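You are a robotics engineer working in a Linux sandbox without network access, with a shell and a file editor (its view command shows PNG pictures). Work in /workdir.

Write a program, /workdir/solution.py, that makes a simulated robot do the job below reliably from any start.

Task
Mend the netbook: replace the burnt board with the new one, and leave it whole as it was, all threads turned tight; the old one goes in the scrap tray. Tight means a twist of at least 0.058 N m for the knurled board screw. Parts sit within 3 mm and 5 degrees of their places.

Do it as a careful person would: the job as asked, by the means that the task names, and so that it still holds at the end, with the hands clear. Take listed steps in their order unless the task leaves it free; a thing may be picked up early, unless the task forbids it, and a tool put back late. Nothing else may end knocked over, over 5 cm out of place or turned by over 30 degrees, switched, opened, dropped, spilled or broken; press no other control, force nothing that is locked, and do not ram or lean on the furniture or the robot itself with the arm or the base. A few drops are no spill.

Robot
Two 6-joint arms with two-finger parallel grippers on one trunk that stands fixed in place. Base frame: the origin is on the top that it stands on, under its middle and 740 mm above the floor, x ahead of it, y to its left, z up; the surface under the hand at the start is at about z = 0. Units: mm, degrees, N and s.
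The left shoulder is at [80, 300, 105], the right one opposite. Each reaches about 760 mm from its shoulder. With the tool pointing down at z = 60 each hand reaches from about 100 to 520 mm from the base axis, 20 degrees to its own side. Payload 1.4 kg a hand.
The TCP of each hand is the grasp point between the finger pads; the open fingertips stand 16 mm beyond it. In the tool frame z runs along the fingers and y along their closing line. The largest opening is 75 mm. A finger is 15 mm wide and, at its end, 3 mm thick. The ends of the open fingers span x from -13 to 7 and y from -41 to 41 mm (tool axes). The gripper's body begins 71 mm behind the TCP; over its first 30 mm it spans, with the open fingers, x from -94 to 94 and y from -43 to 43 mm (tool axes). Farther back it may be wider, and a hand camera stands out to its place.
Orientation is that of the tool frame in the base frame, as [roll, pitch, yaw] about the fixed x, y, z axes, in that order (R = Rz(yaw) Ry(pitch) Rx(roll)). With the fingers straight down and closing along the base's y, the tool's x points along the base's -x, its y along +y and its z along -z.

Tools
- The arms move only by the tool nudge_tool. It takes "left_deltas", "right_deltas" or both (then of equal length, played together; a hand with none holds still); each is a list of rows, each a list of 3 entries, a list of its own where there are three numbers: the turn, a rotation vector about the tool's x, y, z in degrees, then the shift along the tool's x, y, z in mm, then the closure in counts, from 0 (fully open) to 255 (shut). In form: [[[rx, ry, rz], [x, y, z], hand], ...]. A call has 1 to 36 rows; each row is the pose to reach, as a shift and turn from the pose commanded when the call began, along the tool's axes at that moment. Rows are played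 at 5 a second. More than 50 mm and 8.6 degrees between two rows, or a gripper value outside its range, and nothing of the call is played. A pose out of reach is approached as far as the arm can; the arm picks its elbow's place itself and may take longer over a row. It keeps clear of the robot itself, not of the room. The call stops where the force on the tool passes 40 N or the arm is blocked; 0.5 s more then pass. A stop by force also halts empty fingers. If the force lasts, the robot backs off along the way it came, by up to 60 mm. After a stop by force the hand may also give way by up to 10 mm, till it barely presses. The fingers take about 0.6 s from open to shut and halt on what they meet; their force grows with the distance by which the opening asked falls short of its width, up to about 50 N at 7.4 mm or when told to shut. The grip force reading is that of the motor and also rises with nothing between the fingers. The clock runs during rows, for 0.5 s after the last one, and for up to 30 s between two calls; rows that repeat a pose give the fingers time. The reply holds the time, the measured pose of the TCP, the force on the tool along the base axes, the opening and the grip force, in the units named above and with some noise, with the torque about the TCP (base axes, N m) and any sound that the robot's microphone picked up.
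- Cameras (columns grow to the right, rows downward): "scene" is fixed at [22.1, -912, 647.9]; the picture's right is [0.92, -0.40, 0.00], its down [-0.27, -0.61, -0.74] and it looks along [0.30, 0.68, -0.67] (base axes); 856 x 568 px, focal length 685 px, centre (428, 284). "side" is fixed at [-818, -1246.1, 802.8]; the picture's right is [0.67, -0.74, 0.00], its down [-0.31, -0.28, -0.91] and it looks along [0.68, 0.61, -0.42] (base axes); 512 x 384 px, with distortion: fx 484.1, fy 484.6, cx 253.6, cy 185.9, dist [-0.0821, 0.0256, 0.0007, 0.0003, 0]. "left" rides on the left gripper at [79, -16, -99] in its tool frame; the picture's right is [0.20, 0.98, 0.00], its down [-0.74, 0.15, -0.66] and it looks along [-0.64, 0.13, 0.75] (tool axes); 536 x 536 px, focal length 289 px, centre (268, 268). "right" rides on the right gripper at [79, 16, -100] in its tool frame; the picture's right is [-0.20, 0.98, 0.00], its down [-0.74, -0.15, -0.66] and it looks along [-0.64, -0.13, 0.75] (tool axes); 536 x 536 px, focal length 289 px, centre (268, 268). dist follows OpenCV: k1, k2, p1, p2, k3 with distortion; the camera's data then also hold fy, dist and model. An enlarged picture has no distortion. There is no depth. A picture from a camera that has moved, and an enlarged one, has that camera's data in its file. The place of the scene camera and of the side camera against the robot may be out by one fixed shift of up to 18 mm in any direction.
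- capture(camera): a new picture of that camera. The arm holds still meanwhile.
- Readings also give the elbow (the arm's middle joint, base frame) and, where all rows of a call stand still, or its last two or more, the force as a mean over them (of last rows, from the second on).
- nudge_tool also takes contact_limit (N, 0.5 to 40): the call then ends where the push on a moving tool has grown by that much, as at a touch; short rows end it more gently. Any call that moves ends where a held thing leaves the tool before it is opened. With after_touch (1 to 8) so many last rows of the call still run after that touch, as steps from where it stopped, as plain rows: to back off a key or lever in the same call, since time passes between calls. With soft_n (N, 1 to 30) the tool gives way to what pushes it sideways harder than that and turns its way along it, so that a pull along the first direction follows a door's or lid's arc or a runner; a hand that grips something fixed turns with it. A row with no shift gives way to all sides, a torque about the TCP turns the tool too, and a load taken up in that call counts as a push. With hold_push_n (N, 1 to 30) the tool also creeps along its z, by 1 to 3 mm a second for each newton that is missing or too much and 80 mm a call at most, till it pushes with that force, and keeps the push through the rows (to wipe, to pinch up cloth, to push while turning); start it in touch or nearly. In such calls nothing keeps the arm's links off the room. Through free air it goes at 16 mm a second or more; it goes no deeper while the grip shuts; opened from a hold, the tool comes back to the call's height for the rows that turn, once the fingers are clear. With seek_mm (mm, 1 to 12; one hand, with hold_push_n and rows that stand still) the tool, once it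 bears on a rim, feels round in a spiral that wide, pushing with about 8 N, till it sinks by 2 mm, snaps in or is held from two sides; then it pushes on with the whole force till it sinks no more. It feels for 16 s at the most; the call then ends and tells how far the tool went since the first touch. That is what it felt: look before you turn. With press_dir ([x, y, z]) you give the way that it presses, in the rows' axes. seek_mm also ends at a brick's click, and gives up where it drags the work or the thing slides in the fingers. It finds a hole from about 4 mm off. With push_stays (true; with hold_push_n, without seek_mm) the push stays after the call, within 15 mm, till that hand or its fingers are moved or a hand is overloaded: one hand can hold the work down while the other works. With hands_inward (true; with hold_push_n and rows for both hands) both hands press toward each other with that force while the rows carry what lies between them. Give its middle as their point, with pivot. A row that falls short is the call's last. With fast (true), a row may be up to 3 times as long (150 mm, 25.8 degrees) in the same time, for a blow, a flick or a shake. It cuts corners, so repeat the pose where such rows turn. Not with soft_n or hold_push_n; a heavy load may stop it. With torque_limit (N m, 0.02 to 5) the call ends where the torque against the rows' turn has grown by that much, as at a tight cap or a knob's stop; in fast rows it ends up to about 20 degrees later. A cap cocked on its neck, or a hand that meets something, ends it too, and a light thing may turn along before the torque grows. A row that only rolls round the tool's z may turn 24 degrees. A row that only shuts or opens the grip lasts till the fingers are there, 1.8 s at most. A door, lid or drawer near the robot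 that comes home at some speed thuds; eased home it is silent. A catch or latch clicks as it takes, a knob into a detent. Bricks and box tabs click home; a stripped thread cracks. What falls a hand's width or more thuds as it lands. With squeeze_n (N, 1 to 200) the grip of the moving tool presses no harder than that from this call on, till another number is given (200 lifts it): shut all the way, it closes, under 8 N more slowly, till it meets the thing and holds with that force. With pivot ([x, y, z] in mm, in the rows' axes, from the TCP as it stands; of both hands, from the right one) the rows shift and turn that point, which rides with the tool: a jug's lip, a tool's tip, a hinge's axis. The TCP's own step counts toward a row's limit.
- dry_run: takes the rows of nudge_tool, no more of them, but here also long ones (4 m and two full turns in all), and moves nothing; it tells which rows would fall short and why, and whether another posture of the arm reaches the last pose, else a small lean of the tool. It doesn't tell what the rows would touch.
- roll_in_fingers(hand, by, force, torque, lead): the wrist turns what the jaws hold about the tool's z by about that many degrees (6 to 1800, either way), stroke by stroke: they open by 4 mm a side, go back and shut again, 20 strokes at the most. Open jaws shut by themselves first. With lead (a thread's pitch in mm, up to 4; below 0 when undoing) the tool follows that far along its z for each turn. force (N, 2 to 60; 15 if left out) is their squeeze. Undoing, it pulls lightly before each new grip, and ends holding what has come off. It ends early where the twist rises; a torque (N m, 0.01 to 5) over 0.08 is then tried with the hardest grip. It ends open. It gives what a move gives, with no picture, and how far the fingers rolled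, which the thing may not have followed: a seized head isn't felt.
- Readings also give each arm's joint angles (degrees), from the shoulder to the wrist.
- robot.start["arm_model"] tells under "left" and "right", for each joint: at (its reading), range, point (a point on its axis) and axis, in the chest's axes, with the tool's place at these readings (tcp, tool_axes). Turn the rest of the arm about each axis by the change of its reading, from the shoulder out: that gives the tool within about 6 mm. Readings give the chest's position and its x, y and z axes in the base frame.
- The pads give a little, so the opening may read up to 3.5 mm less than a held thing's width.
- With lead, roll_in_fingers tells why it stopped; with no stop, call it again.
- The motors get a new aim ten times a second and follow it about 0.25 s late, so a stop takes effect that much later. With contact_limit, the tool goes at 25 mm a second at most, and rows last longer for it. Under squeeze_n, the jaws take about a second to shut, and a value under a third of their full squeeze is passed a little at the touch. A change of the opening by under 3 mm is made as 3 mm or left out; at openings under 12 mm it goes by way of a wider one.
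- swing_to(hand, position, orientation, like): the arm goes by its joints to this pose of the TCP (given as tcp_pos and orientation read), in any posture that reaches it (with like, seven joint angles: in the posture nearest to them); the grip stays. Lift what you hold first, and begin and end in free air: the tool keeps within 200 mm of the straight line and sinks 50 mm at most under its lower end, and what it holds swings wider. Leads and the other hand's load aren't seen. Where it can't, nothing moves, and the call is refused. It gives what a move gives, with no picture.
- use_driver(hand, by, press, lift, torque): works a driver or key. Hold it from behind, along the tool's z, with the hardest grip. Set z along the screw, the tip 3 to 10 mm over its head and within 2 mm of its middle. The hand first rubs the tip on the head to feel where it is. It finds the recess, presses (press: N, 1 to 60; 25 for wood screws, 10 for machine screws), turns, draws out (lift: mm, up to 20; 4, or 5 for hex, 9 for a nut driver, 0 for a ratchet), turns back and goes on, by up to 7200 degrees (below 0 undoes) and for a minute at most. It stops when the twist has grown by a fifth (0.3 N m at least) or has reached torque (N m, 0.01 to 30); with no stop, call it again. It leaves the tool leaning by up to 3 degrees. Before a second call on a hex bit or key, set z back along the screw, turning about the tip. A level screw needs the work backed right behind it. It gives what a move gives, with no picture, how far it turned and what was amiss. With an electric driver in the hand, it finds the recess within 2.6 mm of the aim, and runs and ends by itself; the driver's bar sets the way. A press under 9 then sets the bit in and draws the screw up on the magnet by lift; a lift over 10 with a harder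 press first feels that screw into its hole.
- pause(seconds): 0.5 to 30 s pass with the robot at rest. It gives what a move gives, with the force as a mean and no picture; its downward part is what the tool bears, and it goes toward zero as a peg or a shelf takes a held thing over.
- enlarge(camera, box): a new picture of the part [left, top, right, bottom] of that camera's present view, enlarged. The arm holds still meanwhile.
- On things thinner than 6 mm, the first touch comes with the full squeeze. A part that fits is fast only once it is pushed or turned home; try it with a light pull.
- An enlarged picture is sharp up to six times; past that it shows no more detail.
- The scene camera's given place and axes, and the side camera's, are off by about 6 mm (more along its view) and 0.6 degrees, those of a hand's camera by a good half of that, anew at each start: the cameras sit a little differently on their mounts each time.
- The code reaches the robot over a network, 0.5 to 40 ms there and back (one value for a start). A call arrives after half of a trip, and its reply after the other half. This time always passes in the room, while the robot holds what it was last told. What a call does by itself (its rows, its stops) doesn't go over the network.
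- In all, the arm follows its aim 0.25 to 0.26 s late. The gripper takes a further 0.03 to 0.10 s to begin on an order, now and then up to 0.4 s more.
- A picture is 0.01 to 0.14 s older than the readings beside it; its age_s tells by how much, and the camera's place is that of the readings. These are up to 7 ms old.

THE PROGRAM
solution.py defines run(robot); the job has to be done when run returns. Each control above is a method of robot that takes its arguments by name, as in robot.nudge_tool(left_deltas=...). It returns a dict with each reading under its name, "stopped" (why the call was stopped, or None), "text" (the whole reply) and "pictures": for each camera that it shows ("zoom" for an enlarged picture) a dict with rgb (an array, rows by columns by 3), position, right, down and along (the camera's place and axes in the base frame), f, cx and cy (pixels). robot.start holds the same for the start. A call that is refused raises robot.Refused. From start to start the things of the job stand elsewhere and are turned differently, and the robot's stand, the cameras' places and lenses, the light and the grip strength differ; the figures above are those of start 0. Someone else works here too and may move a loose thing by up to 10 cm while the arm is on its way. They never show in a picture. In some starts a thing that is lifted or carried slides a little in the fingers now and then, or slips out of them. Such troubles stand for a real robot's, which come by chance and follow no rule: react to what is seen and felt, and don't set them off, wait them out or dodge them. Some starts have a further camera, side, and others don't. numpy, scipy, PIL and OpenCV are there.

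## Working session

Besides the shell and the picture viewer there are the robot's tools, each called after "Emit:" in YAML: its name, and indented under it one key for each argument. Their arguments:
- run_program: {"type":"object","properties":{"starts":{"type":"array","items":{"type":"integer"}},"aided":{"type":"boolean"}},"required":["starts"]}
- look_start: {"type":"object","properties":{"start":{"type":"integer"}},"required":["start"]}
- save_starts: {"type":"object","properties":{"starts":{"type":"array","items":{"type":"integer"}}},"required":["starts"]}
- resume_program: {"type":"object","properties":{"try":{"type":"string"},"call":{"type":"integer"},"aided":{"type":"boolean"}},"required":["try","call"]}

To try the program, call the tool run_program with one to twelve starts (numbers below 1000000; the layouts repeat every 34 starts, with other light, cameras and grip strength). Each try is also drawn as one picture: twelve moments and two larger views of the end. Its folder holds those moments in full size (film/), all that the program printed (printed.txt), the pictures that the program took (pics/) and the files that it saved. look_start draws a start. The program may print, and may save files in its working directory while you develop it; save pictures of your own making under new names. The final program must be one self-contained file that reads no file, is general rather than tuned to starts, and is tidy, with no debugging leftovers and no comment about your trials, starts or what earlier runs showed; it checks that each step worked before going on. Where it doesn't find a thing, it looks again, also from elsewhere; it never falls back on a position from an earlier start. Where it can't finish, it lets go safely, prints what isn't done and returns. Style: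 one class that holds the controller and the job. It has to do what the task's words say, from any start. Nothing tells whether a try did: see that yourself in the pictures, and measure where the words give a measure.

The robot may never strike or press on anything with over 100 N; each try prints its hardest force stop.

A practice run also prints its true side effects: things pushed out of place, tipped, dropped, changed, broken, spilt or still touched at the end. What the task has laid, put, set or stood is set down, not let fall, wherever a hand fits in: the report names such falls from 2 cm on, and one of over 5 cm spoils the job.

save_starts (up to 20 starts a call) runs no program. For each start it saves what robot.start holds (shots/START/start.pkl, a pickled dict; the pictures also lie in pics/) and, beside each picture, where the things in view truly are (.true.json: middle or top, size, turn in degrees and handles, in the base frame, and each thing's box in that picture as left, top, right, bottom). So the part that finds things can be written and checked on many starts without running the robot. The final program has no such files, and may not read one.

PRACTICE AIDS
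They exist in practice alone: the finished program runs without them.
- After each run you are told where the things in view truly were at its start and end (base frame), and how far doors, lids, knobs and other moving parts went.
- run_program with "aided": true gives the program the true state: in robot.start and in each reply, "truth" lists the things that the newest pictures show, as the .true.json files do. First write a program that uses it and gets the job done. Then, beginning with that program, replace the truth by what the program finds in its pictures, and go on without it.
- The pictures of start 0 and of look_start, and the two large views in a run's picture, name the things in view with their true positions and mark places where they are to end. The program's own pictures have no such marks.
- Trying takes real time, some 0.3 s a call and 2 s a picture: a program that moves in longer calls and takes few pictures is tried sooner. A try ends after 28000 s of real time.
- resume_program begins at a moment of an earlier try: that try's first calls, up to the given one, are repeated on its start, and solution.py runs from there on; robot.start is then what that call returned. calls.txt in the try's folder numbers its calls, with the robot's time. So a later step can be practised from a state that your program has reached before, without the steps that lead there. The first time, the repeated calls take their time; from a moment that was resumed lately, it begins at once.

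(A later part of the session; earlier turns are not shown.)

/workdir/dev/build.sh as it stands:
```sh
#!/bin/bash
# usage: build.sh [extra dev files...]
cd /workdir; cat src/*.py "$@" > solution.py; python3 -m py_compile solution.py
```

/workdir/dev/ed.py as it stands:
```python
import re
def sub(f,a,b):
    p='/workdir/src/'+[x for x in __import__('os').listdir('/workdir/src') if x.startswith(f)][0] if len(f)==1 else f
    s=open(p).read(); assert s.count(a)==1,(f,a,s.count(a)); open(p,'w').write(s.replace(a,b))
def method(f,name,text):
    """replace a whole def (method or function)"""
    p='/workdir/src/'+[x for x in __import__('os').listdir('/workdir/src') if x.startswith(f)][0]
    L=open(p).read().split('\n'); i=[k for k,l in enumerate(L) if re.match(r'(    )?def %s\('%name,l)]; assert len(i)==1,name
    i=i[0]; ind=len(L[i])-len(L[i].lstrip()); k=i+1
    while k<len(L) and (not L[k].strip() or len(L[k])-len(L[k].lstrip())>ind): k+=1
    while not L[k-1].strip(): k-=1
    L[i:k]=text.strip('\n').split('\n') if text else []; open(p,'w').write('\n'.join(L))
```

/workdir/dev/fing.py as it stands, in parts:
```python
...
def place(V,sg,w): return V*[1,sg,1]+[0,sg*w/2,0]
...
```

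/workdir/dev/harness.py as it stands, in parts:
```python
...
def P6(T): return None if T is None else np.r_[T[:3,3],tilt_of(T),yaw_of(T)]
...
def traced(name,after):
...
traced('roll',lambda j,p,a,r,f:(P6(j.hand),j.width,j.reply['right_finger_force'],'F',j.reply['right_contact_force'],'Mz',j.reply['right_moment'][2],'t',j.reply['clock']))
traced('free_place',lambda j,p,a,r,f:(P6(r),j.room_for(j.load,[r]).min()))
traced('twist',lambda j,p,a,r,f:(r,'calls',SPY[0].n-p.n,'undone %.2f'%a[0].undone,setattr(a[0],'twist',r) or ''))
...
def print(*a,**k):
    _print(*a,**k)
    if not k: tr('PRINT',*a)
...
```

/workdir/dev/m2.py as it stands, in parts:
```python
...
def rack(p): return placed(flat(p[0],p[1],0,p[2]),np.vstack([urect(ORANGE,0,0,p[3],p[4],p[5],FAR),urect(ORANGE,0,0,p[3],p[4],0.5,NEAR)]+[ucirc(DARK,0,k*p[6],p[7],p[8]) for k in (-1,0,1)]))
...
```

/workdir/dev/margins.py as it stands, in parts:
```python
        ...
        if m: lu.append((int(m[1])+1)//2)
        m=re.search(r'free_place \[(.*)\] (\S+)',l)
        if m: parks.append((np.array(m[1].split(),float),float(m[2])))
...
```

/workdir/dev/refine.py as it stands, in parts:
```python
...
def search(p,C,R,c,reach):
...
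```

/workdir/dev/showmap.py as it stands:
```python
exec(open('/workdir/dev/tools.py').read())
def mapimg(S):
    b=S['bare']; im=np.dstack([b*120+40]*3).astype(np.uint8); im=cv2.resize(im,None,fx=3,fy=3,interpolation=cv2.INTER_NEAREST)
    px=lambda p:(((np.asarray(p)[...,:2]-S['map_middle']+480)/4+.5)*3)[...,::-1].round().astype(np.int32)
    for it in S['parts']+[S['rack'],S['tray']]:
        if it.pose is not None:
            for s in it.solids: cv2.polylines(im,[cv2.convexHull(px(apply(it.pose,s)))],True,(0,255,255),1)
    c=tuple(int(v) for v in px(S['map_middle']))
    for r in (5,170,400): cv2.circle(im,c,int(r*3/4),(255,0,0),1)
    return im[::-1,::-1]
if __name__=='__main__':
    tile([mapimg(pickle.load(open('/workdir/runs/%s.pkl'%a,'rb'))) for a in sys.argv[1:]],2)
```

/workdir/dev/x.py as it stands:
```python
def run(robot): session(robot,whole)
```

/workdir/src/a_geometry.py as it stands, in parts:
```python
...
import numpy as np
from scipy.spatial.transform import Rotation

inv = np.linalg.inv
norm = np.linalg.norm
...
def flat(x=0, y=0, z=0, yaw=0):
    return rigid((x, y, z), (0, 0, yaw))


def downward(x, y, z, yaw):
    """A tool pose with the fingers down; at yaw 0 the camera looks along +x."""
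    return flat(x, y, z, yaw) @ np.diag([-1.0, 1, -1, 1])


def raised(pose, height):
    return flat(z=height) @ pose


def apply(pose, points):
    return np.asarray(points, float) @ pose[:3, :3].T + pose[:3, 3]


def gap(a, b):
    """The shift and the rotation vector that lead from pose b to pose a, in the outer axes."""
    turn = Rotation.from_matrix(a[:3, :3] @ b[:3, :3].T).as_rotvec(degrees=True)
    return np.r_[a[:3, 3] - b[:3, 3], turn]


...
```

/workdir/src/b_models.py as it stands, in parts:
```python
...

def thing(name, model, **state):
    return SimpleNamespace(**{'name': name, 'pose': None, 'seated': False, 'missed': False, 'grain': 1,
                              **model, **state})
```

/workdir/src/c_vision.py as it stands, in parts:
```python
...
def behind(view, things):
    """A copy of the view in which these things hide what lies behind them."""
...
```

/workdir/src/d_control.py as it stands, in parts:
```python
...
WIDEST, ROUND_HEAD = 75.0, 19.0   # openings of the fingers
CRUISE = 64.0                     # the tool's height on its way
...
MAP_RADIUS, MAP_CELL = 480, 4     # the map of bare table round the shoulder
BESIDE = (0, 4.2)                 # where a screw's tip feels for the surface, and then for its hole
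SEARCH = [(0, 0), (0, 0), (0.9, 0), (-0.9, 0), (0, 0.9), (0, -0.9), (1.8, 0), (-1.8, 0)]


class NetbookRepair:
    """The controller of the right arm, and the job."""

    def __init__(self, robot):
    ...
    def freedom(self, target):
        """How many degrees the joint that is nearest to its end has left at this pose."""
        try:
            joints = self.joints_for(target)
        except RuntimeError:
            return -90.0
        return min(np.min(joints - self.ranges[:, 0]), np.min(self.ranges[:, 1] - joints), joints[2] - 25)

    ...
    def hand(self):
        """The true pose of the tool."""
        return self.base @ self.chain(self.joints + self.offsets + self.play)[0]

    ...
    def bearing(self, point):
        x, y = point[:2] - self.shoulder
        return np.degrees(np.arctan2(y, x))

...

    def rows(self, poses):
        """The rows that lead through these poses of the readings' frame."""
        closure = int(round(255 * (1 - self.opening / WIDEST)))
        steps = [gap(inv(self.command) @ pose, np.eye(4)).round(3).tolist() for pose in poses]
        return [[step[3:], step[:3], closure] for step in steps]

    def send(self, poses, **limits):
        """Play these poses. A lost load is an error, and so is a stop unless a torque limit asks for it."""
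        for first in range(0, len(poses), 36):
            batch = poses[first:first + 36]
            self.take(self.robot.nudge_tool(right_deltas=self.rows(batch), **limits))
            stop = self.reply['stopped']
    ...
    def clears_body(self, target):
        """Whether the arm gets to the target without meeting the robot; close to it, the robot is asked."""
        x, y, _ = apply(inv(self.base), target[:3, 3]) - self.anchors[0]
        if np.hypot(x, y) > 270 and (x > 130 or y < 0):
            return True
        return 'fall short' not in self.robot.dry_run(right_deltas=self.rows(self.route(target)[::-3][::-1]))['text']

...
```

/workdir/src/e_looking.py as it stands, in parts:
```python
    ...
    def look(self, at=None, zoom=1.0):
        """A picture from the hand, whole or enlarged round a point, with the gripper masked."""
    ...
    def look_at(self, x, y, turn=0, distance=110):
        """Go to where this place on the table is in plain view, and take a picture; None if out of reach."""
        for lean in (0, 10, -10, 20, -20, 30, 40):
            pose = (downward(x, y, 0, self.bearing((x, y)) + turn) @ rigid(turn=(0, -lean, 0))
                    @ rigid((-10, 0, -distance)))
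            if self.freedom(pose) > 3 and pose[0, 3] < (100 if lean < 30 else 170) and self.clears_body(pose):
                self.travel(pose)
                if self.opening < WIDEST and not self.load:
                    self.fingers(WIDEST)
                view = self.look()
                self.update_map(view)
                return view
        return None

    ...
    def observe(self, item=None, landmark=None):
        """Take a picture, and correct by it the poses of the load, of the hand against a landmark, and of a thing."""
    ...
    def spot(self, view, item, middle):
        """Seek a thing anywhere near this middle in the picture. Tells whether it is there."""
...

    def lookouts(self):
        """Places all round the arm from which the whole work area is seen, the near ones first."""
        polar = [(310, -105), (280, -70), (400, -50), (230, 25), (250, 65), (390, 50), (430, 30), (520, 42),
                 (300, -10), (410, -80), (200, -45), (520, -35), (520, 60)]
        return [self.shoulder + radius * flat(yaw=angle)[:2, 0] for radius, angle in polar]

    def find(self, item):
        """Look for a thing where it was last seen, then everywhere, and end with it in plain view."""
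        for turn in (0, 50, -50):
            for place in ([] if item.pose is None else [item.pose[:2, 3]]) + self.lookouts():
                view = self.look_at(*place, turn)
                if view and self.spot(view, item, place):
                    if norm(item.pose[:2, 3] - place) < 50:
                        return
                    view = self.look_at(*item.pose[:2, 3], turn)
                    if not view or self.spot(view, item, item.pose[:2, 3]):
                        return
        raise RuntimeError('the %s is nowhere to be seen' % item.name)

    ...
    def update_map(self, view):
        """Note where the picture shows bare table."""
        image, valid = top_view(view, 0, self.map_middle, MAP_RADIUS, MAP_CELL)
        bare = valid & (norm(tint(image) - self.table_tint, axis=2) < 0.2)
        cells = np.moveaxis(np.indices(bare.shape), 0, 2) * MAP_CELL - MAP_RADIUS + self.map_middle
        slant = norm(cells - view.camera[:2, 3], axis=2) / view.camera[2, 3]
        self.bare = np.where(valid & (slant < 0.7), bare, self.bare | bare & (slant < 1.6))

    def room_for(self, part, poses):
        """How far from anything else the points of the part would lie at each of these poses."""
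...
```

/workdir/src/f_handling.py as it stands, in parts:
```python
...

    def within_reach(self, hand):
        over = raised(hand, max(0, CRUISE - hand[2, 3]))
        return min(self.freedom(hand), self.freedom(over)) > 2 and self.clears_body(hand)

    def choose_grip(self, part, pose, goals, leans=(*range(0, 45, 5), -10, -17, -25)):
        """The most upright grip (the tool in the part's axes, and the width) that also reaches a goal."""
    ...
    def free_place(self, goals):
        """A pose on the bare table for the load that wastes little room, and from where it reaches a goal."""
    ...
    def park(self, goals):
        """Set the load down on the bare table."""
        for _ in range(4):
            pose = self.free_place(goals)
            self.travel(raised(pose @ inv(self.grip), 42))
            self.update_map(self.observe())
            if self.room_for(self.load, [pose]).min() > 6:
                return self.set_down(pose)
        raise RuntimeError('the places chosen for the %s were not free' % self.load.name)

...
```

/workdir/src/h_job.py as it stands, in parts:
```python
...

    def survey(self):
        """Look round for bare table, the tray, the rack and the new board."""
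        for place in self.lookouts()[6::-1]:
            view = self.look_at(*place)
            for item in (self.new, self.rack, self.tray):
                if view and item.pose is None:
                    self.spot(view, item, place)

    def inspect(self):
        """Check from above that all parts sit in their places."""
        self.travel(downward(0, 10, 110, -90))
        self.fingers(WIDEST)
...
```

View /workdir/view/m1.jpg

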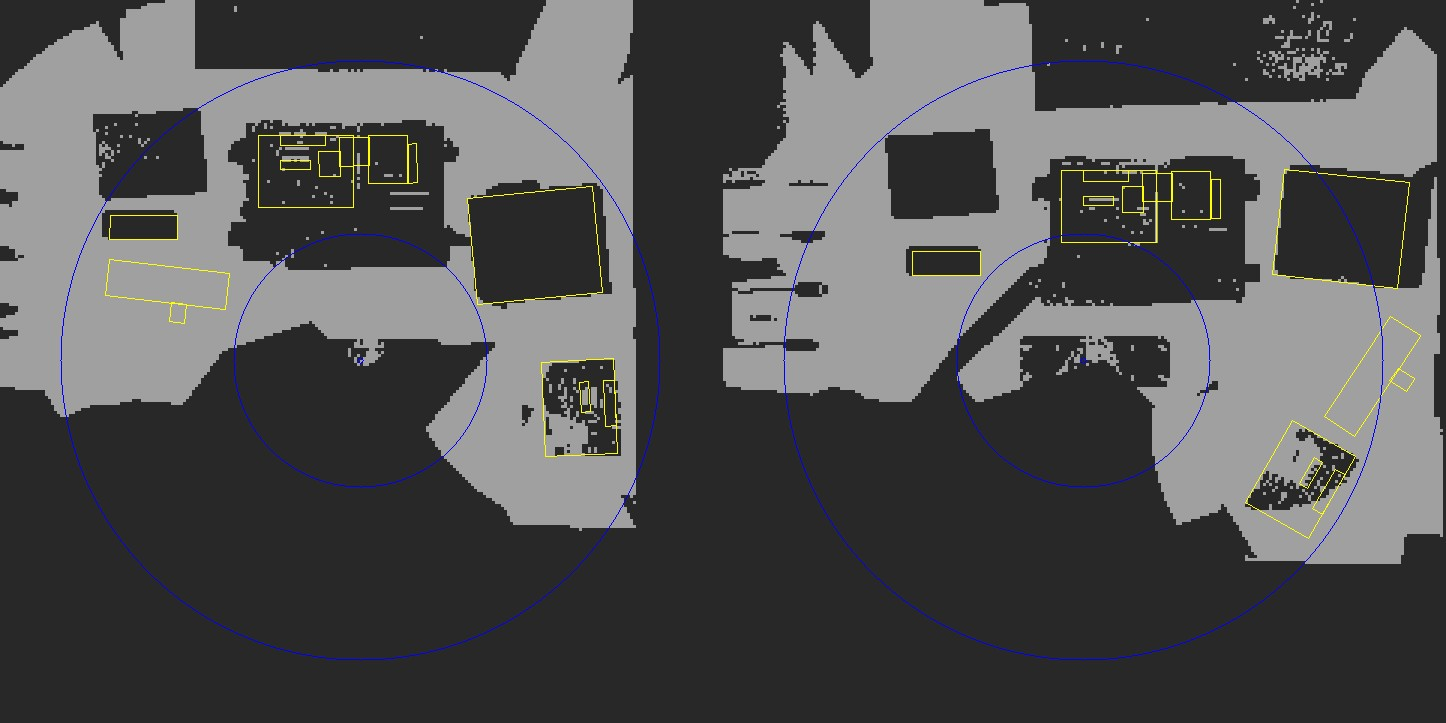

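View /workdir/runs/030_start257/film.png

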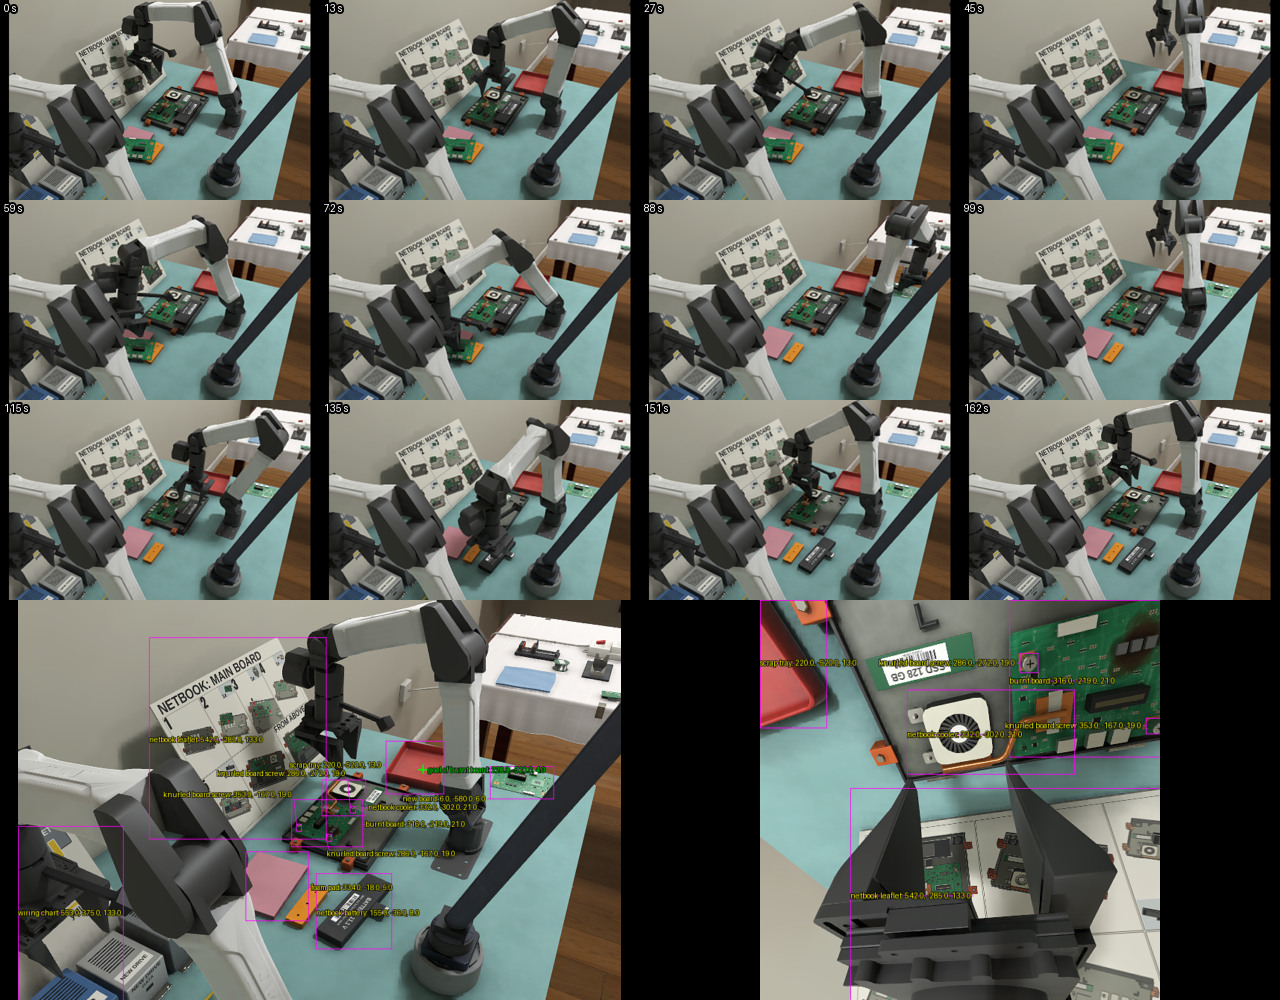

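```bash
cd /workdir; cat > dev/room.py <<'E'
import glob,pickle,sys,re
exec(''.join(open(f).read() for f in sorted(glob.glob('/workdir/src/*.py'))))
np.set_printoptions(precision=0,suppress=True,linewidth=200)
def restore(d,label):
    m=re.search(r'(\d+) ## checkpoint after '+label,open(d+'/trace.txt').read())
    if not m: return None
    j=NetbookRepair.__new__(NetbookRepair); vars(j).update(pickle.load(open(d+'/state_%s.pkl'%m[1],'rb')))
    j.clears_body=lambda t:True
    return j
if __name__=='__main__':
  for d in sorted(glob.glob('/workdir/runs/02[5689]_*')+glob.glob('/workdir/runs/030_*')):
    j=restore(d,'taking the battery out'); out=[]
    for amin,amax,rmax,ymax in ((-120,71,400,280),(-135,78,440,360)):
        places = [flat(*j.shoulder, 0, angle) @ flat(radius) for radius in range(217, rmax, 14) for angle in range(amin, amax, 3)]
        turns = [flat(yaw=yaw) for yaw in range(-90, 91, 15)]
        poses = [place @ turn for place in places if place[0, 3] < 60 and place[1, 3] < ymax for turn in turns]
        r=j.room_for(j.cooler,poses).min(axis=1); left=np.array([p[1,3]>0 for p in poses])
        out+=[((r>10)&left).sum(),((r>10)&~left).sum()]
    print(d[-3:],int(d[-3:])%34,j.shoulder,np.array(out),end=' | ')
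E
python3 dev/room.py; head -60 runs/024_start0/printed.txt | cut -c1-200
```

```text
139 3 [-274.   66.] [159 271 387 295] | 144 8 [-170.   65.] [  0 293  26 293] | 147 11 [-261.  -37.] [ 11 346  24 346] | 158 22 [-300.   70.] [287 399 610 427] | 159 23 [-209.   18.] [  0 583  50 583] | 165 29 [-270.  -36.] [265  56 310  74] | 167 31 [-271.  -34.] [277   7 328   7] | 169 33 [-268.  -35.] [ 0 35  2 35] | 171 1 [-225.  -35.] [ 0 20  0 29] | 174 4 [-251.  -33.] [183 182 236 191] | 179 9 [-265.   21.] [315 463 528 463] | 182 12 [-266.   18.] [289  89 396  89] | 183 13 [-294.  -34.] [ 20 181  61 181] | 184 14 [-268.  -32.] [247 424 294 424] | 186 16 [-263.  -35.] [  0 502   1 502] | 188 18 [-272.  -32.] [  4 255  11 255] | 189 19 [-218.  -37.] [0 1 1 7] | 190 20 [-283.  -34.] [ 0 47  0 47] | 197 27 [-281.   17.] [383 332 513 332] | 200 30 [-276.  -31.] [ 1 74  1 74] | 204 0 [-257.  -33.] [  0 482   0 482] | 229 25 [-290.  -33.] [435 370 504 370] | 232 28 [-268.  -31.] [  0 311   0 311] | 236 32 [-278.   17.] [365 914 489 914] | 205 1 [-226.  -35.] [ 0 18  1 31] | 207 3 [-275.   65.] [215 288 462 398] | 208 4 [-251.  -33.] [  0 498   0 498] | 210 6 [-278.  -30.] [  3 560   4 560] | 211 7 [-274.  -30.] [ 1 40  1 40] | 214 10 [-282.  -35.] [382  41 452  41] | 216 12 [-266.   18.] [275 343 364 343] | 218 14 [-268.  -31.] [  9 758  29 758] | 221 17 [-256.  -35.] [201 198 249 198] | 225 21 [-266.   16.] [330 539 537 539] | 234 30 [-276.  -30.] [  9 273  36 273] | 237 33 [-269.  -34.] [308   0 366   0] | 240 2 [-238.   17.] [ 207 1486  456 1486] | 243 5 [-271.   68.] [157 525 351 525] | 246 8 [-170.   65.] [  0 279  31 299] | 247 9 [-265.   20.] [301 485 473 485] | 249 11 [-261.  -36.] [  2 378   2 378] | 251 13 [-295.  -33.] [ 16 332  24 332] | 253 15 [-229.  -34.] [216   7 588   7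] | 254 16 [-263.  -35.] [  0 546   1 546] | 256 18 [-272.  -31.] [  0   5 126   5] | 257 19 [-219.  -37.] [ 0  0  2 12] | 258 20 [-285.  -33.] [418   1 496   1] | 260 22 [-301.   70.] [289 356 629 433] | right hand would fall short: row 19, 20, 21, 22, 23, 24, 25, 26, 27, 28 (row 19: the arm would meet the robot's body; short by 5.0 mm and 0.0 degrees; no clear posture reaches the last pose from here)
right hand would fall short: row 20, 21, 22, 23, 24, 25, 26, 27, 28 (row 20: joint 1 at its end (1 is at the shoulder); short by 4.0 mm and 0.0 degrees; no clear posture reaches the last pose from her
right hand would fall short: row 20, 21, 22, 23, 24, 25, 26, 27, 28 (row 20: the arm would meet the robot's body; short by 12.0 mm and 0.0 degrees; no clear posture reaches the last pose from here)
real time 110 cpu 12
```

```bash
cd /workdir; ls runs/024_start0; tail -25 runs/024_start0/solution.py | cut -c1-220; grep -v '??' runs/024_start0/trace.txt | tail -60 | cut -c1-160
```

```text
calls.txt
dry.pkl
film
film.png
log.pkl
pics
printed.txt
solution.py
state_6.pkl
trace.txt
def whole(j,until=None,skip=()):
    j.done=getattr(j,'done',[])
    for step in j.steps():
        if step[0] in j.done or any(s in step[0] for s in skip): continue
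        tr('====',step[0])
        if not j.attempt(*step): print('GAVE UP at',step[0]); checkpoint(j,'gave up'); j.attempt('withdrawing',j.withdraw); return
        j.done.append(step[0]); checkpoint(j,'after '+step[0])
        if until and until in step[0]: return
    j.withdraw(); print('mended; twists',[round(float(getattr(s,'twist',0)),3) for s in j.screws])
def body(j):
    out=[]; shown=0
    for bearing in (-110,-70,0,45,70,85):
        j.travel(flat(*j.shoulder,0,min(bearing,60))@downward(300 if bearing else 250,0,110,0))
        for rel in (-115,-80,-40,0,40,80,115):
            for lean in (-20,0,20,35):
                for z in (18,64):
                    radii=list(range(340,60,-10))
                    poses=[flat(*j.shoulder,0,bearing)@downward(r,0,z,rel)@rigid(turn=(0,-lean,0)) for r in radii]
                    steps=[gap(inv(j.command)@p,np.eye(4)).round(3).tolist() for p in poses]
                    try: r=j.robot._r.dry_run(right_deltas=[[s[3:],s[:3],0] for s in steps]); t=r['text']
                    except j.robot.Refused as e: t='REFUSED %s'%e
                    out.append((bearing,rel,lean,z,t,[j.freedom(p) for p in poses]))
                    if shown<3: _print(t[:900]); shown+=1
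    pickle.dump(out,open('dry.pkl','wb'))
def run(robot): session(robot,body)
1    travel [ -42.51 -582.11  110.      0.   -110.  ] miss [-0.41  0.19 -1.3 ] lag [-0.01 -0.28  0.61 -0.62  0.1  -0.11] F [-1.5, -6.4, 1.5]
2    travel [ 162.71 -582.11  110.      0.    -70.  ] miss [-0.89 -0.91  0.6 ] lag [-0.19  0.26 -0.4   0.29  0.01 -0.21] F [-1.2, 2.1, -1.0]
3    travel [ 310.1 -300.2  110.     0.    -0. ] miss [ 0.1  0.4 -0.3] lag [ 0.1  -0.06  0.14 -0.19  0.11  0.09] F [4.2, -0.4, 0.7]
4    travel [272.23 -88.07 110.     0.    45.  ] miss [-0.57  0.13  0.8 ] lag [ 0.22 -0.08 -0.05  0.1   0.23 -0.2 ] F [-2.8, -2.1, -0.9]
5    travel [210.1  -40.39 110.     0.    60.  ] miss [ 1.1  -0.19 -1.1 ] lag [-0.12  0.26 -0.05 -0.04  0.16 -0.09] F [2.7, 4.9, 1.7]
6    travel [210.1  -40.39 110.     0.    60.  ] miss [1.   1.01 0.1 ] lag [-0.06  0.33 -0.4   0.07  0.07 -0.12] F [2.1, 4.2, 0.7]
6 ## checkpoint end t 27.6
6 PRINT real time 110 cpu 12
```

```bash
cd /workdir; python3 - <<'E'
import pickle,re
D=pickle.load(open('runs/024_start0/dry.pkl','rb'))
radii=list(range(340,60,-10))
for b in (-110,-70,0,45,70,85):
    row=[]
    for bb,rel,lean,z,t,fr in D:
        if bb==b and lean==0 and z==18:
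            m=re.search(r'short: row ([\d, ]+) \(row \d+: ([^;]*)',t)
            row.append('%d:%s%s'%(rel,radii[int(m[1].split(',')[0])-1],'B' if 'body' in m[2] else 'j') if m else '%d:ok'%rel)
    print(b,row)
E
python3 - <<'E'
exec(open('/workdir/dev/room.py').read().split("if __name__")[0])
j=restore('/workdir/runs/030_start257','taking the battery out')
for r in range(380,540,20): print(r,[round(j.freedom(flat(*j.shoulder,0,60)@downward(r,0,z,0))) for z in (20,64)],end='; ')
print(j.anchors[0])
E
python3 dev/showmap.py 030_start256/state_30 029_start237/state_30 029_start205/state_30 029_start211/state_30 2>&1 | tail -1; ls runs/030_start256/state* runs/029_start237/state* runs/029_start205/state* runs/029_start211/state* | awk -F'state_' '$2+0<190' | tr '\n' ' '
```

```text
-110 ['-115:150B', '-80:150B', '-40:90B', '0:160B', '40:140B', '80:150B', '115:170B']
-70 ['-115:170B', '-80:150B', '-40:140B', '0:160B', '40:130B', '80:140B', '115:150B']
0 ['-115:130B', '-80:120B', '-40:80B', '0:160B', '40:130B', '80:120B', '115:140B']
45 ['-115:140B', '-80:120B', '-40:80B', '0:160B', '40:130B', '80:130B', '115:160B']
70 ['-115:160B', '-80:150B', '-40:80B', '0:160B', '40:140B', '80:160B', '115:180B']
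85 ['-115:250B', '-80:310B', '-40:340B', '0:340B', '40:340B', '80:340B', '115:340B']
380 [25, 16]; 400 [21, 12]; 420 [18, 8]; 440 [12, 1]; 460 [4, -90]; 480 [-90, -90]; 500 [-90, -90]; 520 [-90, -90]; [  60. -300.   64.]
runs/029_start205/state_111.pkl runs/029_start205/state_14.pkl runs/029_start205/state_184.pkl runs/029_start205/state_30.pkl runs/029_start205/state_59.pkl runs/029_start205/state_87.pkl runs/029_start211/state_107.pkl runs/029_start211/state_128.pkl runs/029_start211/state_14.pkl runs/029_start211/state_30.pkl runs/029_start211/state_79.pkl runs/029_start237/state_102.pkl runs/029_start237/state_129.pkl runs/029_start237/state_14.pkl runs/029_start237/state_30.pkl runs/029_start237/state_77.pkl runs/030_start256/state_117.pkl runs/030_start256/state_134.pkl runs/030_start256/state_14.pkl runs/030_start256/state_30.pkl runs/030_start256/state_70.pkl 
```

```bash
cd /workdir; python3 dev/showmap.py 030_start256/state_134 029_start237/state_129 029_start205/state_111 030_start257/state_30; python3 -c "
import cv2
im=cv2.imread('/workdir/view/m1.jpg'); import numpy as np
cv2.imwrite('/workdir/view/m1.jpg',np.vstack([im[40:600],im[763:1323]]))"
```

```text
(no output)
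```

View /workdir/view/m1.jpg

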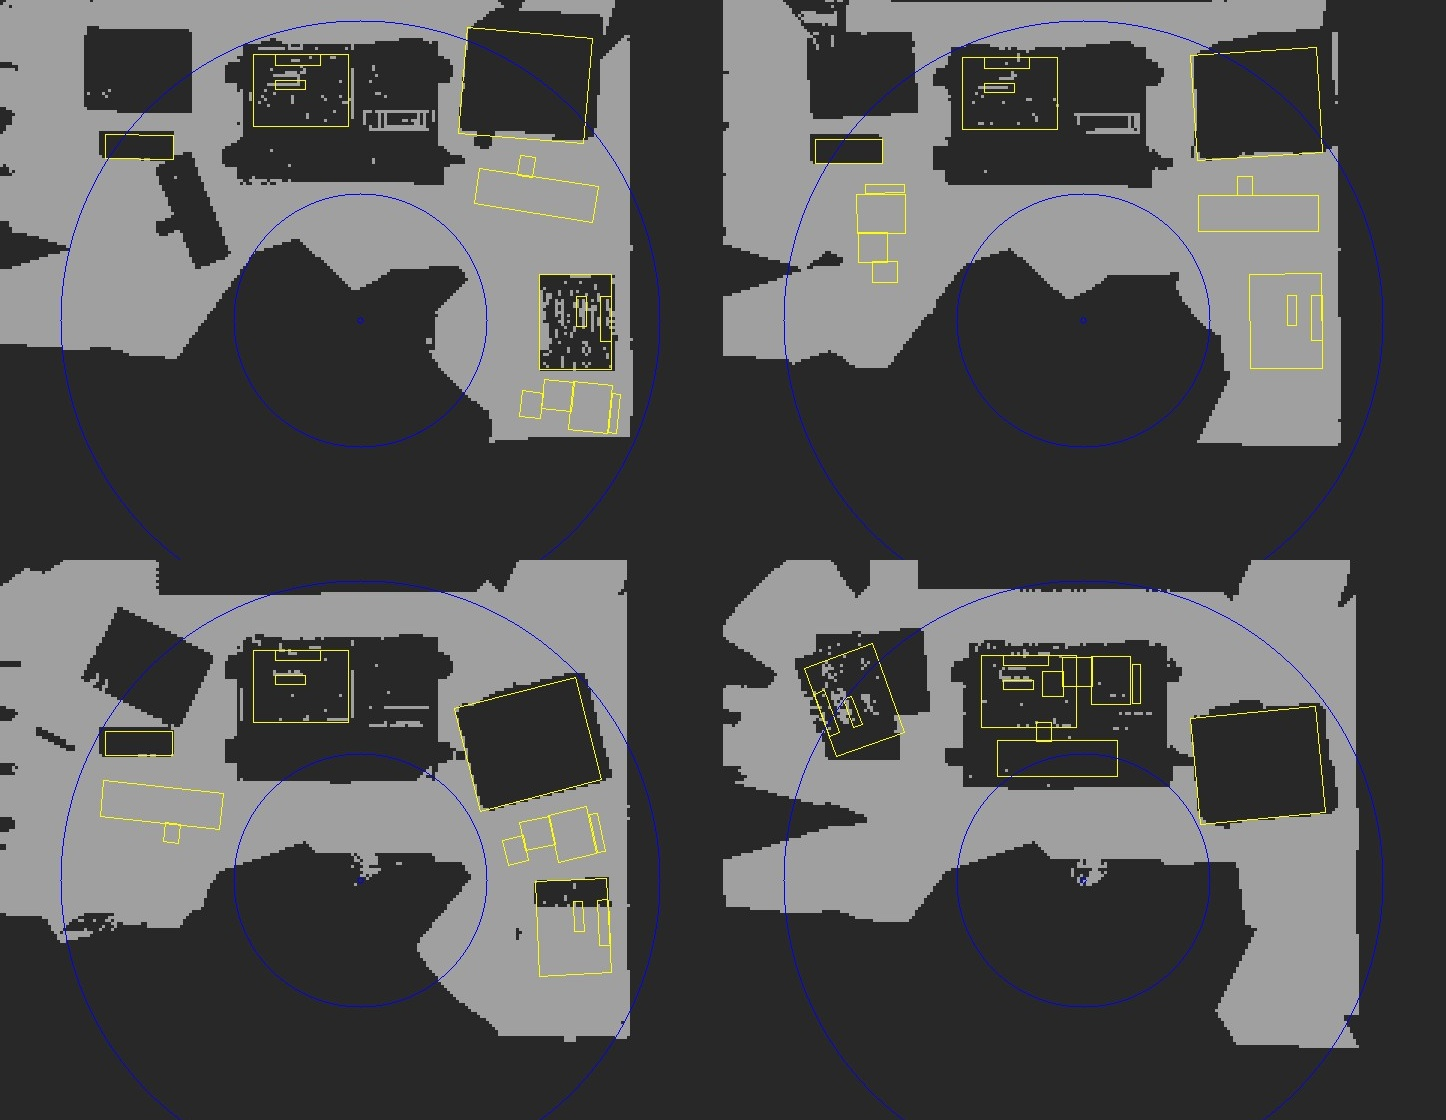

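```bash
cd /workdir; python3 - <<'E'
exec(open('/workdir/dev/ed.py').read())
sub('a','from scipy.spatial.transform','from scipy.ndimage import map_coordinates\nfrom scipy.spatial.transform')
method('d','rows','''
    def rows(self, poses):
        """The rows that lead through these poses of the readings' frame; their turns count on past half a turn."""
        closure = int(round(255 * (1 - self.opening / WIDEST)))
        rows, before = [], np.zeros(3)
        for pose in poses:
            shift, turn = np.split(gap(inv(self.command) @ pose, np.eye(4)), 2)
            before = turn * (1 - 360 / norm(turn)) if norm(turn - before) > 180 else turn
            rows.append([before.round(3).tolist(), shift.round(3).tolist(), closure])
        return rows
''')
sub('e','''                view = self.look()
                self.update_map(view)
                return view
        return None''','''                return self.look()
        return None''')
method('e','lookouts','''
    def lookouts(self, polar):
        return [self.shoulder + radius * flat(yaw=angle)[:2, 0] for radius, angle in polar]
''')
sub('e',"+ self.lookouts():","+ self.lookouts(LOOKOUTS + MORE_LOOKOUTS):")
sub('d','''SEARCH = [(0, 0), (0, 0), (0.9, 0), (-0.9, 0), (0, 0.9), (0, -0.9), (1.8, 0), (-1.8, 0)]
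''','''SEARCH = [(0, 0), (0, 0), (0.9, 0), (-0.9, 0), (0, 0.9), (0, -0.9), (1.8, 0), (-1.8, 0)]
# Places to look at, by their distance and bearing from the shoulder, which together show the whole work area.
LOOKOUTS = [(430, 30), (390, 50), (340, 66), (220, 62), (230, 25), (400, -50), (280, -70), (195, -70),
            (195, -115), (310, -105)]
MORE_LOOKOUTS = [(410, -80), (520, -35), (200, -30), (300, -10), (520, 42), (520, 60)]
''')
method('e','room_for','''
    def room_at(self, points, part, planned=()):
        """How far these points are from all but bare table and this part, with other parts at planned poses."""
        def cells(places):
            return (places[..., :2] - self.map_middle + MAP_RADIUS) / MAP_CELL

        bare = cv2.medianBlur(self.bare.astype(np.uint8), 3)
        known = [(item, item.pose) for item in self.parts + [self.rack, self.tray]
                 if item is not part and item.pose is not None]
        for item, pose in [*known, *planned]:
            hull = cv2.convexHull(cells(apply(pose, np.vstack(item.solids)))[:, ::-1].round().astype(np.int32))
            cv2.fillConvexPoly(bare, hull, 0)
        room = MAP_CELL * cv2.distanceTransform(bare, cv2.DIST_L2, 5)
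        return map_coordinates(room, np.moveaxis(cells(points), -1, 0), order=1)
''')
sub('b','''def thing(name''','''def footprint(part):
    """Points that cover the ground under a part."""
    return np.vstack([np.mgrid[low[0]:high[0]:5j, low[1]:high[1]:8j, 0:1].reshape(3, -1).T
                      for low, high in (solid[[0, -1]] for solid in part.solids)])


def thing(name''')
method('a','apply','''
def apply(pose, points):
    """Points moved by a pose, or by each of a stack of poses."""
    shift = pose[:3, 3] if pose.ndim == 2 else pose[:, None, :3, 3]
    return np.asarray(points, float) @ pose[..., :3, :3].swapaxes(-1, -2) + shift
''')
method('f','free_place','''
    def free_places(self, part, margin, planned):
        """A part's poses on bare table with this margin round it; first those that are snug and easy to reach."""
        radii, angles = np.mgrid[190:420:9, -135:77:2].reshape(2, -1)
        places = np.array([flat(*self.shoulder, 0, angle) @ flat(radius) for radius, angle in zip(radii, angles)])
        awkward = 0.15 * np.maximum(0, np.abs(radii - 310) - 30) + 0.5 * np.maximum(0, angles - 58)
        worth = (places[:, 0, 3] < 60) & (self.room_at(places[:, :3, 3], part, planned) > margin + 20)
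        turns = [flat(yaw=yaw) for yaw in range(-180, 180, 15)]
        poses = (places[worth, None] @ turns).reshape(-1, 4, 4)
        room = self.room_at(apply(poses, footprint(part)), part, planned)
        least = room.min(axis=1)
        order = np.argsort(np.repeat(awkward[worth], len(turns)) + 0.1 * room.mean(axis=1) - np.minimum(least, 22))
        return poses[order[least[order] > margin]]

    def plan_place(self, parts, goals, margin, planned=()):
        """A free pose for the first part from which it can go to a goal, leaving places for the others; or None."""
        part, *waiting = parts
        tried = []
        for pose in self.free_places(part, margin, planned):
            if (len(tried) < 6 and all(norm(pose[:2, 3] - place) > 35 for place in tried)
                    and (part is not self.load or self.within_reach(pose @ inv(self.grip), 6))
                    and self.choose_grip(part, pose, goals, [0])):
                if not waiting or self.plan_place(waiting, (), margin, [*planned, (part, pose)]) is not None:
                    return pose
                tried.append(pose[:2, 3])
        return None

    def choose_place(self, goals):
        waiting = [part for part in (self.battery, self.cooler) if part.seated and self.burnt.seated]
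        for others, margin in ((waiting, 19), (waiting, 13), ([], 10)):
            pose = self.plan_place([self.load, *others], goals, margin)
            if pose is not None:
                return pose
        raise RuntimeError('there is no free place for the %s' % self.load.name)
''')
sub('f',"if not waiting or self.plan_place(waiting, (), margin, [*planned, (part, pose)]) is not None:",
 """taken = [*planned, (part, pose)]
                if not waiting or self.plan_place(waiting, [waiting[0].seat], margin, taken) is not None:""")
sub('f','pose = self.free_place(goals)','pose = self.choose_place(goals)')
sub('f','''            self.update_map(self.observe())
            if self.room_for(self.load, [pose]).min() > 6:''','''            self.update_map(behind(self.observe(), self.parts))
            if self.room_at(apply(pose, footprint(self.load)), self.load).min() > 6:''')
method('f','within_reach','''
    def within_reach(self, hand, freedom=2):
        over = raised(hand, max(0, CRUISE - hand[2, 3]))
        return self.freedom(hand) > freedom and self.freedom(over) > freedom and self.clears_body(hand)
''')
method('h','survey','''
    def survey(self):
        """Look round for bare table, the tray, the rack and the new board."""
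        for place in self.lookouts(LOOKOUTS):
            view = self.look_at(*place)
            if view:
                self.update_map(view)
                for item in (self.new, self.rack, self.tray):
                    if item.pose is None:
                        self.spot(view, item, place)
''')
sub('/workdir/dev/harness.py',"traced('free_place',lambda j,p,a,r,f:(P6(r),j.room_for(j.load,[r]).min()))","traced('choose_place',lambda j,p,a,r,f:(P6(r),j.room_at(apply(r,footprint(j.load)),j.load).min()))")
sub('/workdir/dev/margins.py','free_place','choose_place')
E
cat > dev/room2.py <<'E'
exec(open('/workdir/dev/room.py').read().split("if __name__")[0])
import time
from multiprocessing import Pool
def one(d):
    j=restore(d,'looking round'); k=restore(d,'clearing the screw rack')
    j.clears_body=lambda t: norm(t[:2,3]-j.shoulder)>180 and j.bearing(t[:3,3])<74
    c=np.moveaxis(np.indices(j.bare.shape),0,2)*4-480; r=norm(c,axis=2); a=np.degrees(np.arctan2(c[...,1],c[...,0]))
    back=c[...,0][j.bare&(c[...,1]<-240)&(c[...,1]>-300)].min()
    if len(sys.argv)>1: j.bare|=(r>140)&(r<260)&(a<-55)&(a>-135)&(c[...,0]>=back)&(c[...,0]<50)
    moved_=j.new.pose is None or norm(k.new.pose[:2,3]-j.new.pose[:2,3])>30; j.rack.pose=k.rack.pose; out=[]; t=time.process_time()
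    if not moved_: j.new.pose=k.new.pose
    for part in [j.new]*int(moved_)+[j.battery,j.cooler]:
        g=j.choose_grip(part,part.seat,[part.seat])[0]; j.load=part; j.grip=inv(g); part.seated=False
        try: part.pose=j.choose_place([part.seat])
        except RuntimeError: out.append('NONE'); break
        out.append('%d/%d:%d'%(norm(part.pose[:2,3]-j.shoulder),j.bearing(part.pose[:3,3]),j.room_at(apply(part.pose,footprint(part)),part).min()))
    return '%s %s %.0fs'%(d[-3:],' '.join(out),time.process_time()-t)
D=sorted(glob.glob('/workdir/runs/02[69]_*')+glob.glob('/workdir/runs/030_*'))
print(' | '.join(Pool(6).map(one,D)))
E
nproc; OMP_NUM_THREADS=1 python3 dev/room2.py fill; echo; OMP_NUM_THREADS=1 python3 dev/room2.py | tr '|' '\n' | grep 'NONE\|:1[0-7]'
```

```text
2
multiprocessing.pool.RemoteTraceback: 
"""
Traceback (most recent call last):
  File "/workdir/dev/room2.py", line 13, in one
    g=j.choose_grip(part,part.seat,[part.seat])[0]; j.load=part; j.grip=inv(g); part.seated=False
      ~~~~~~~~~~~~~~~~~~~~~~~~~~~~~~~~~~~~~~~~~^^^
TypeError: 'NoneType' object is not subscriptable
"""

The above exception was the direct cause of the following exception:

Traceback (most recent call last):
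  File "/workdir/dev/room2.py", line 19, in <module>
    print(' | '.join(Pool(6).map(one,D)))
                     ~~~~~~~~~~~^^^^^^^
TypeError: 'NoneType' object is not subscriptable
multiprocessing.pool.RemoteTraceback: 
"""
Traceback (most recent call last):
  File "/workdir/dev/room2.py", line 13, in one
    g=j.choose_grip(part,part.seat,[part.seat])[0]; j.load=part; j.grip=inv(g); part.seated=False
      ~~~~~~~~~~~~~~~~~~~~~~~~~~~~~~~~~~~~~~~~~^^^
TypeError: 'NoneType' object is not subscriptable
"""

The above exception was the direct cause of the following exception:

Traceback (most recent call last):
  File "/workdir/dev/room2.py", line 19, in <module>
    print(' | '.join(Pool(6).map(one,D)))
                     ~~~~~~~~~~~^^^^^^^
TypeError: 'NoneType' object is not subscriptable
```

```bash
cd /workdir; sed -i 's/j.clears_body=lambda t: norm(t\[:2,3\]-j.shoulder)>180 and/j.clears_body=lambda t: norm(t[:2,3])<90 or norm(t[:2,3]-j.shoulder)>180 and/; s/Pool(6)/Pool(2)/' dev/room2.py; OMP_NUM_THREADS=1 python3 dev/room2.py fill 2>&1 | tail -5; echo; OMP_NUM_THREADS=1 python3 dev/room2.py 2>&1 | tr '|' '\n' | grep 'NONE\|:1[0-7]'
```

```text
171 280/-87:22 280/-117:23 271/67:24 1s | 174 298/-79:23 316/-115:22 0s | 179 307/-71:23 289/-87:22 0s | 182 289/-61:22 289/-85:22 280/-107:22 1s | 183 316/-57:22 289/-91:22 280/49:24 1s | 184 289/-89:22 316/-61:22 0s | 186 298/-75:23 298/-51:21 315/-111:21 1s | 188 298/-105:22 289/-52:23 298/-79:22 1s | 189 280/-91:24 198/-111:21 262/69:25 1s | 190 307/-55:22 289/-87:22 280/52:24 1s | 197 280/-52:23 288/-83:22 298/-107:22 1s | 200 298/-75:25 325/59:25 316/-109:22 1s | 205 280/-87:22 280/-117:21 280/67:20 0s | 207 280/-61:22 316/-83:23 289/-109:23 1s | 208 298/-103:24 307/-71:24 0s | 210 316/-50:22 288/-83:24 280/55:21 1s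 | 211 289/-79:23 325/59:25 298/-105:23 1s | 214 280/-91:24 334/-59:22 280/51:24 1s | 216 289/-61:23 298/-87:22 307/-103:22 1s | 218 289/-52:21 307/-109:23 0s | 221 298/-103:22 297/-73:22 0s | 225 280/-63:22 306/-83:22 0s | 234 298/-75:24 325/59:24 307/-107:22 1s | 237 288/-77:25 316/59:22 298/-103:23 1s | 240 325/-59:23 334/37:22 0s | 243 324/-65:23 324/-87:22 307/-109:22 1s | 246 288/-83:24 334/-115:23 252/-125:22 1s | 247 325/-71:23 333/-89:22 0s | 249 288/-77:23 325/61:21 298/-103:21 1s | 251 316/-57:22 289/-87:21 280/49:24 1s | 253 298/-63:23 306/-111:22 280/-85:21 1s | 254 325/-55:24 288/-83:22 315/-111:25 1s | 256 298/-105:23 289/-52:22 297/-72:23 1s | 257 280/-91:24 198/-111:21 253/67:22 0s | 258 307/-55:22 289/-85:22 280/51:23 1s | 260 316/-55:23 280/-79:26 307/-105:22 1s

171 280/-91:22 262/72:21 280/-121:17 1s 
 189 289/-101:18 270/73:17 289/-125:14 1s 
 257 271/-91:20 271/71:13 289/-121:20 1s 
```

```bash
cd /workdir; grep -B16 'does not come to rest' runs/030_start247/trace.txt | head -17 | cut -c1-170; python3 dev/margins.py 030 2>&1 | cut -c1-130; dev/build.sh dev/harness.py dev/x.py; awk 'length>120{print FILENAME": "FNR": "length}' src/*.py; awk '/==== clearing/,/==== taking the batt/' runs/030_start253/trace.txt | grep -c spot;  grep 'spot new' runs/030_start253/trace.txt | cut -c1-130
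```

```text
650    line_up calls 3 [ 0.09 -1.29  2.17  0.24 -0.65 -0.42]
657    press (3, 11.0) calls 7 [ 1.14 -0.49 -5.47] F [6.5, 1.9, 7.4] over 2.9 False
658    take_bearings 299/0.74 [ 0.06 -0.54  0.9  -0.07 -0.02 -0.13] at [ 72.43 104.78  37.79   0.55  13.53]
659    see_head 56/1.00 56/1.00 [ 0.   -0.01 -0.   -0.   -0.   -0.13] at [ 72.53 104.64  32.87   0.29 -29.9 ] grip [-0.11 -0.16  4.92]
662    take_bearings 308/0.74 [-0.36  0.39 -0.45 -0.06  0.12  0.06] at [ 73.55 101.64  39.34   0.69  13.79]
664    take_bearings 302/0.73 [ 0.15 -0.04 -0.11 -0.05  0.04 -0.04] at [ 74.29 101.01  38.9    0.54  13.65]
666    take_bearings 312/0.74 [ 0.26 -0.97 -0.56  0.09  0.05 -0.02] at [74.16 99.56 40.29  0.2  13.42]
668    take_bearings 316/0.75 [ 0.26 -0.91  0.61  0.03 -0.1  -0.21] at [74.03 99.73 40.41  0.2  13.41]
670    take_bearings 315/0.75 [ 0.2  -0.32  0.06 -0.1  -0.04  0.03] at [ 75.64 100.4   41.61   0.32  13.44]
672    take_bearings 308/0.74 [ 0.3   0.38  0.13  0.04 -0.03 -0.03] at [ 73.66 101.85  40.08   0.61  13.21]
674    take_bearings 311/0.75 [-0.57  0.97 -0.37  0.05 -0.06  0.13] at [ 73.88 101.54  40.2    0.45  13.65]
676    take_bearings 301/0.73 [-0.3   0.82  0.18 -0.02  0.1   0.1 ] at [ 73.87 101.48  40.17   0.45  13.65]
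678    take_bearings 311/0.73 [-0.24 -0.06 -0.16  0.1  -0.03  0.11] at [ 72.91 100.24  39.21   0.32  13.46]
680    take_bearings 309/0.73 [ 0.72 -0.4   0.34 -0.02 -0.07 -0.16] at [ 75.94 100.93  41.88   0.14  13.41]
682    take_bearings 330/0.76 [-0.68 -0.27 -0.41  0.01  0.02 -0.01] at [71.97 99.96 38.68  0.55 13.4 ]
684    take_bearings 312/0.74 [ 0.9  -0.26  0.24  0.02 -0.09 -0.07] at [ 75.38 100.79  41.63   0.14  13.43]
685    line_up FAILED the hand does not come to rest at its aim ['311/0.75', '301/0.73', '311/0.73', '309/0.73', '330/0.76', '312/0.74']
240 tf:-5.9 ts:0.0,-6.0 tt:-0.1,-6.0 ef:-0.1,-3.1 es:-3.0 et:0.0,-3.0 | lu [6, 6, 9] | park [] F 19@1079
243 tf:-6.0 ts:-5.9 tt:-5.9 ef:-3.0 es:-0.1,-3.0 et:-3.0 | lu [5, 6, 7] | park [] F 19@931
246  | lu [1, 1, 2] | park [] F 8@89
247 tf:-5.9 ts:-5.8 tt:-0.0,-6.0 ef:-3.3 es:0.2,-2.9 et:-0.0,-3.0 | lu [6, 7, 7] | park [] F 20@1010
249 tf:-5.9 ts:-5.9 tt:-5.9 ef:-3.1 es:-2.8 et:-3.0 | lu [5, 5, 6] | park [] F 16@983
251 tf:-6.0 ts:-5.7 tt:-5.9 ef:-2.6 es:-2.9 et:-3.0 | lu [5, 6, 7] | park [] F 18@940
253 tf:-6.0 ts:-6.7 tt:-6.0 ef:-3.1 es:-3.0 et:-2.9 | lu [5, 5, 5] | park [] F 18@1064
254 tf:-6.0 ts:-5.8 tt:-6.1 ef:-3.0 es:-3.1 et:-3.0 | lu [4, 4, 5] | park [] F 21@917
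256 tf:-6.0 ts:-6.7 tt:-5.9 ef:-3.3 es:-3.0 et:-3.0 | lu [5, 5, 7] | park [] F 20@981
257  | lu [1, 2, 2] | park [] F 10@153
258 tf:0.0,-5.9 ts:-5.8 tt:-6.0 ef:-3.8 es:-2.9 et:-3.0 | lu [6, 6, 6] | park [] F 20@988
260 tf:-1.4,-7.1 ts:-4.7 tt:-4.7 ef:-3.0 es:-3.1 et:-2.9 | lu [5, 6, 6] | park [] F 20@970
46
16    spot new board False 141/0.34 159/0.37 312/0.74 
18    spot new board False 38/0.10 184/0.79 184/0.79 
21    spot new board False 70/0.15 53/0.15 30/0.09 
24    spot new board False 220/0.51>303/0.70 107/0.26 132/0.30 
26    spot new board False 56/0.12 80/0.18 64/0.16 
28    spot new board False 123/0.27 135/0.30>151/0.33 103/0.26>112/0.28 
30    spot new board False 32/0.07 23/0.06 28/0.08 
32    spot new board False 54/0.21 50/0.12 50/0.12 
34    spot new board False 114/0.27 104/0.25 128/0.28 
36    spot new board False 56/0.12 67/0.15 43/0.10 
39    spot new board False 293/0.68 222/0.52>293/0.68 114/0.27 
42    spot new board False 73/0.16 37/0.11 50/0.14 
44    spot new board False 40/0.10 162/0.79 127/0.46>135/0.48 
46    spot new board False 169/0.46 99/0.23>148/0.34 304/0.74 
48    spot new board True 162/0.36 180/0.40 369/0.82 [ 210.69  292.71    2.45    1.54 -148.92]
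50    spot new board False 180/0.40 131/0.29>376/0.83 375/0.83 
52    spot new board False 0/0.00 106/0.34 85/0.54 
54    spot new board False 72/0.16 43/0.10 0/0.00 
57    spot new board False 48/0.11 75/0.24 0/0.00 
59    spot new board False 50/0.15 41/0.10 0/0.00 
61    spot new board False 63/0.16 85/0.86 86/0.87 
63    spot new board False 63/0.22 61/0.21 0/0.00 
65    spot new board False 58/0.14 86/0.21 0/0.00 
67    spot new board False 63/0.14 42/0.09 0/0.00 
70    spot new board False 231/0.55>317/0.75 120/0.27 94/0.85 
73    spot new board False 36/0.09 47/0.11 0/0.00 
75    spot new board False 196/0.77 196/0.77 196/0.77 
77    spot new board False 130/0.29>251/0.56 259/0.58 251/0.56 
79    spot new board True 176/0.39 389/0.86 389/0.86 [ 210.56  291.41    2.13    1.12 -148.87]
81    spot new board False 181/0.40 372/0.82 372/0.82 
83    spot new board False 42/0.10 36/0.13 0/0.00 
85    spot new board False 122/0.27 113/0.27 119/0.26 
87    spot new board False 64/0.14 40/0.09 0/0.00 
90    spot new board False 220/0.51>290/0.67 110/0.26 109/0.79 
93    spot new board False 37/0.12 113/0.78 112/0.77 
95    spot new board False 170/0.79 169/0.79 169/0.79 
97    spot new board False 109/0.26>123/0.30 305/0.73 305/0.73 
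99    spot new board True 180/0.40 369/0.82 369/0.82 [ 210.67  292.13    2.58    1.49 -149.01]
101    spot new board False 181/0.40 372/0.82 372/0.82 
103    spot new board False 84/0.51>90/0.55 95/0.30>101/0.32 84/0.55 
105    spot new board False 56/0.12 71/0.16 0/0.00 
108    spot new board False 73/0.24 45/0.10 0/0.00 
110    spot new board False 51/0.15 33/0.08 0/0.00 
112    spot new board False 62/0.14 84/0.85 85/0.86 
114    spot new board False 58/0.20 61/0.21 0/0.00 
116    spot new board False 86/0.21 30/0.09 0/0.00 
118    spot new board False 55/0.12 52/0.12 0/0.00 
121    spot new board False 239/0.57>314/0.74 117/0.26 90/0.79 
124    spot new board False 45/0.12 37/0.09 0/0.00 
126    spot new board False 202/0.77 202/0.77 202/0.77 
128    spot new board False 134/0.30>239/0.54 256/0.58 249/0.56 
130    spot new board True 170/0.38>390/0.86 390/0.86 390/0.86 [ 210.37  291.42    2.07    1.14 -148.88]
583    spot new board True 390/0.86 149/0.33 390/0.86 [-287.86 -309.51    9.84    2.76   92.87]
```

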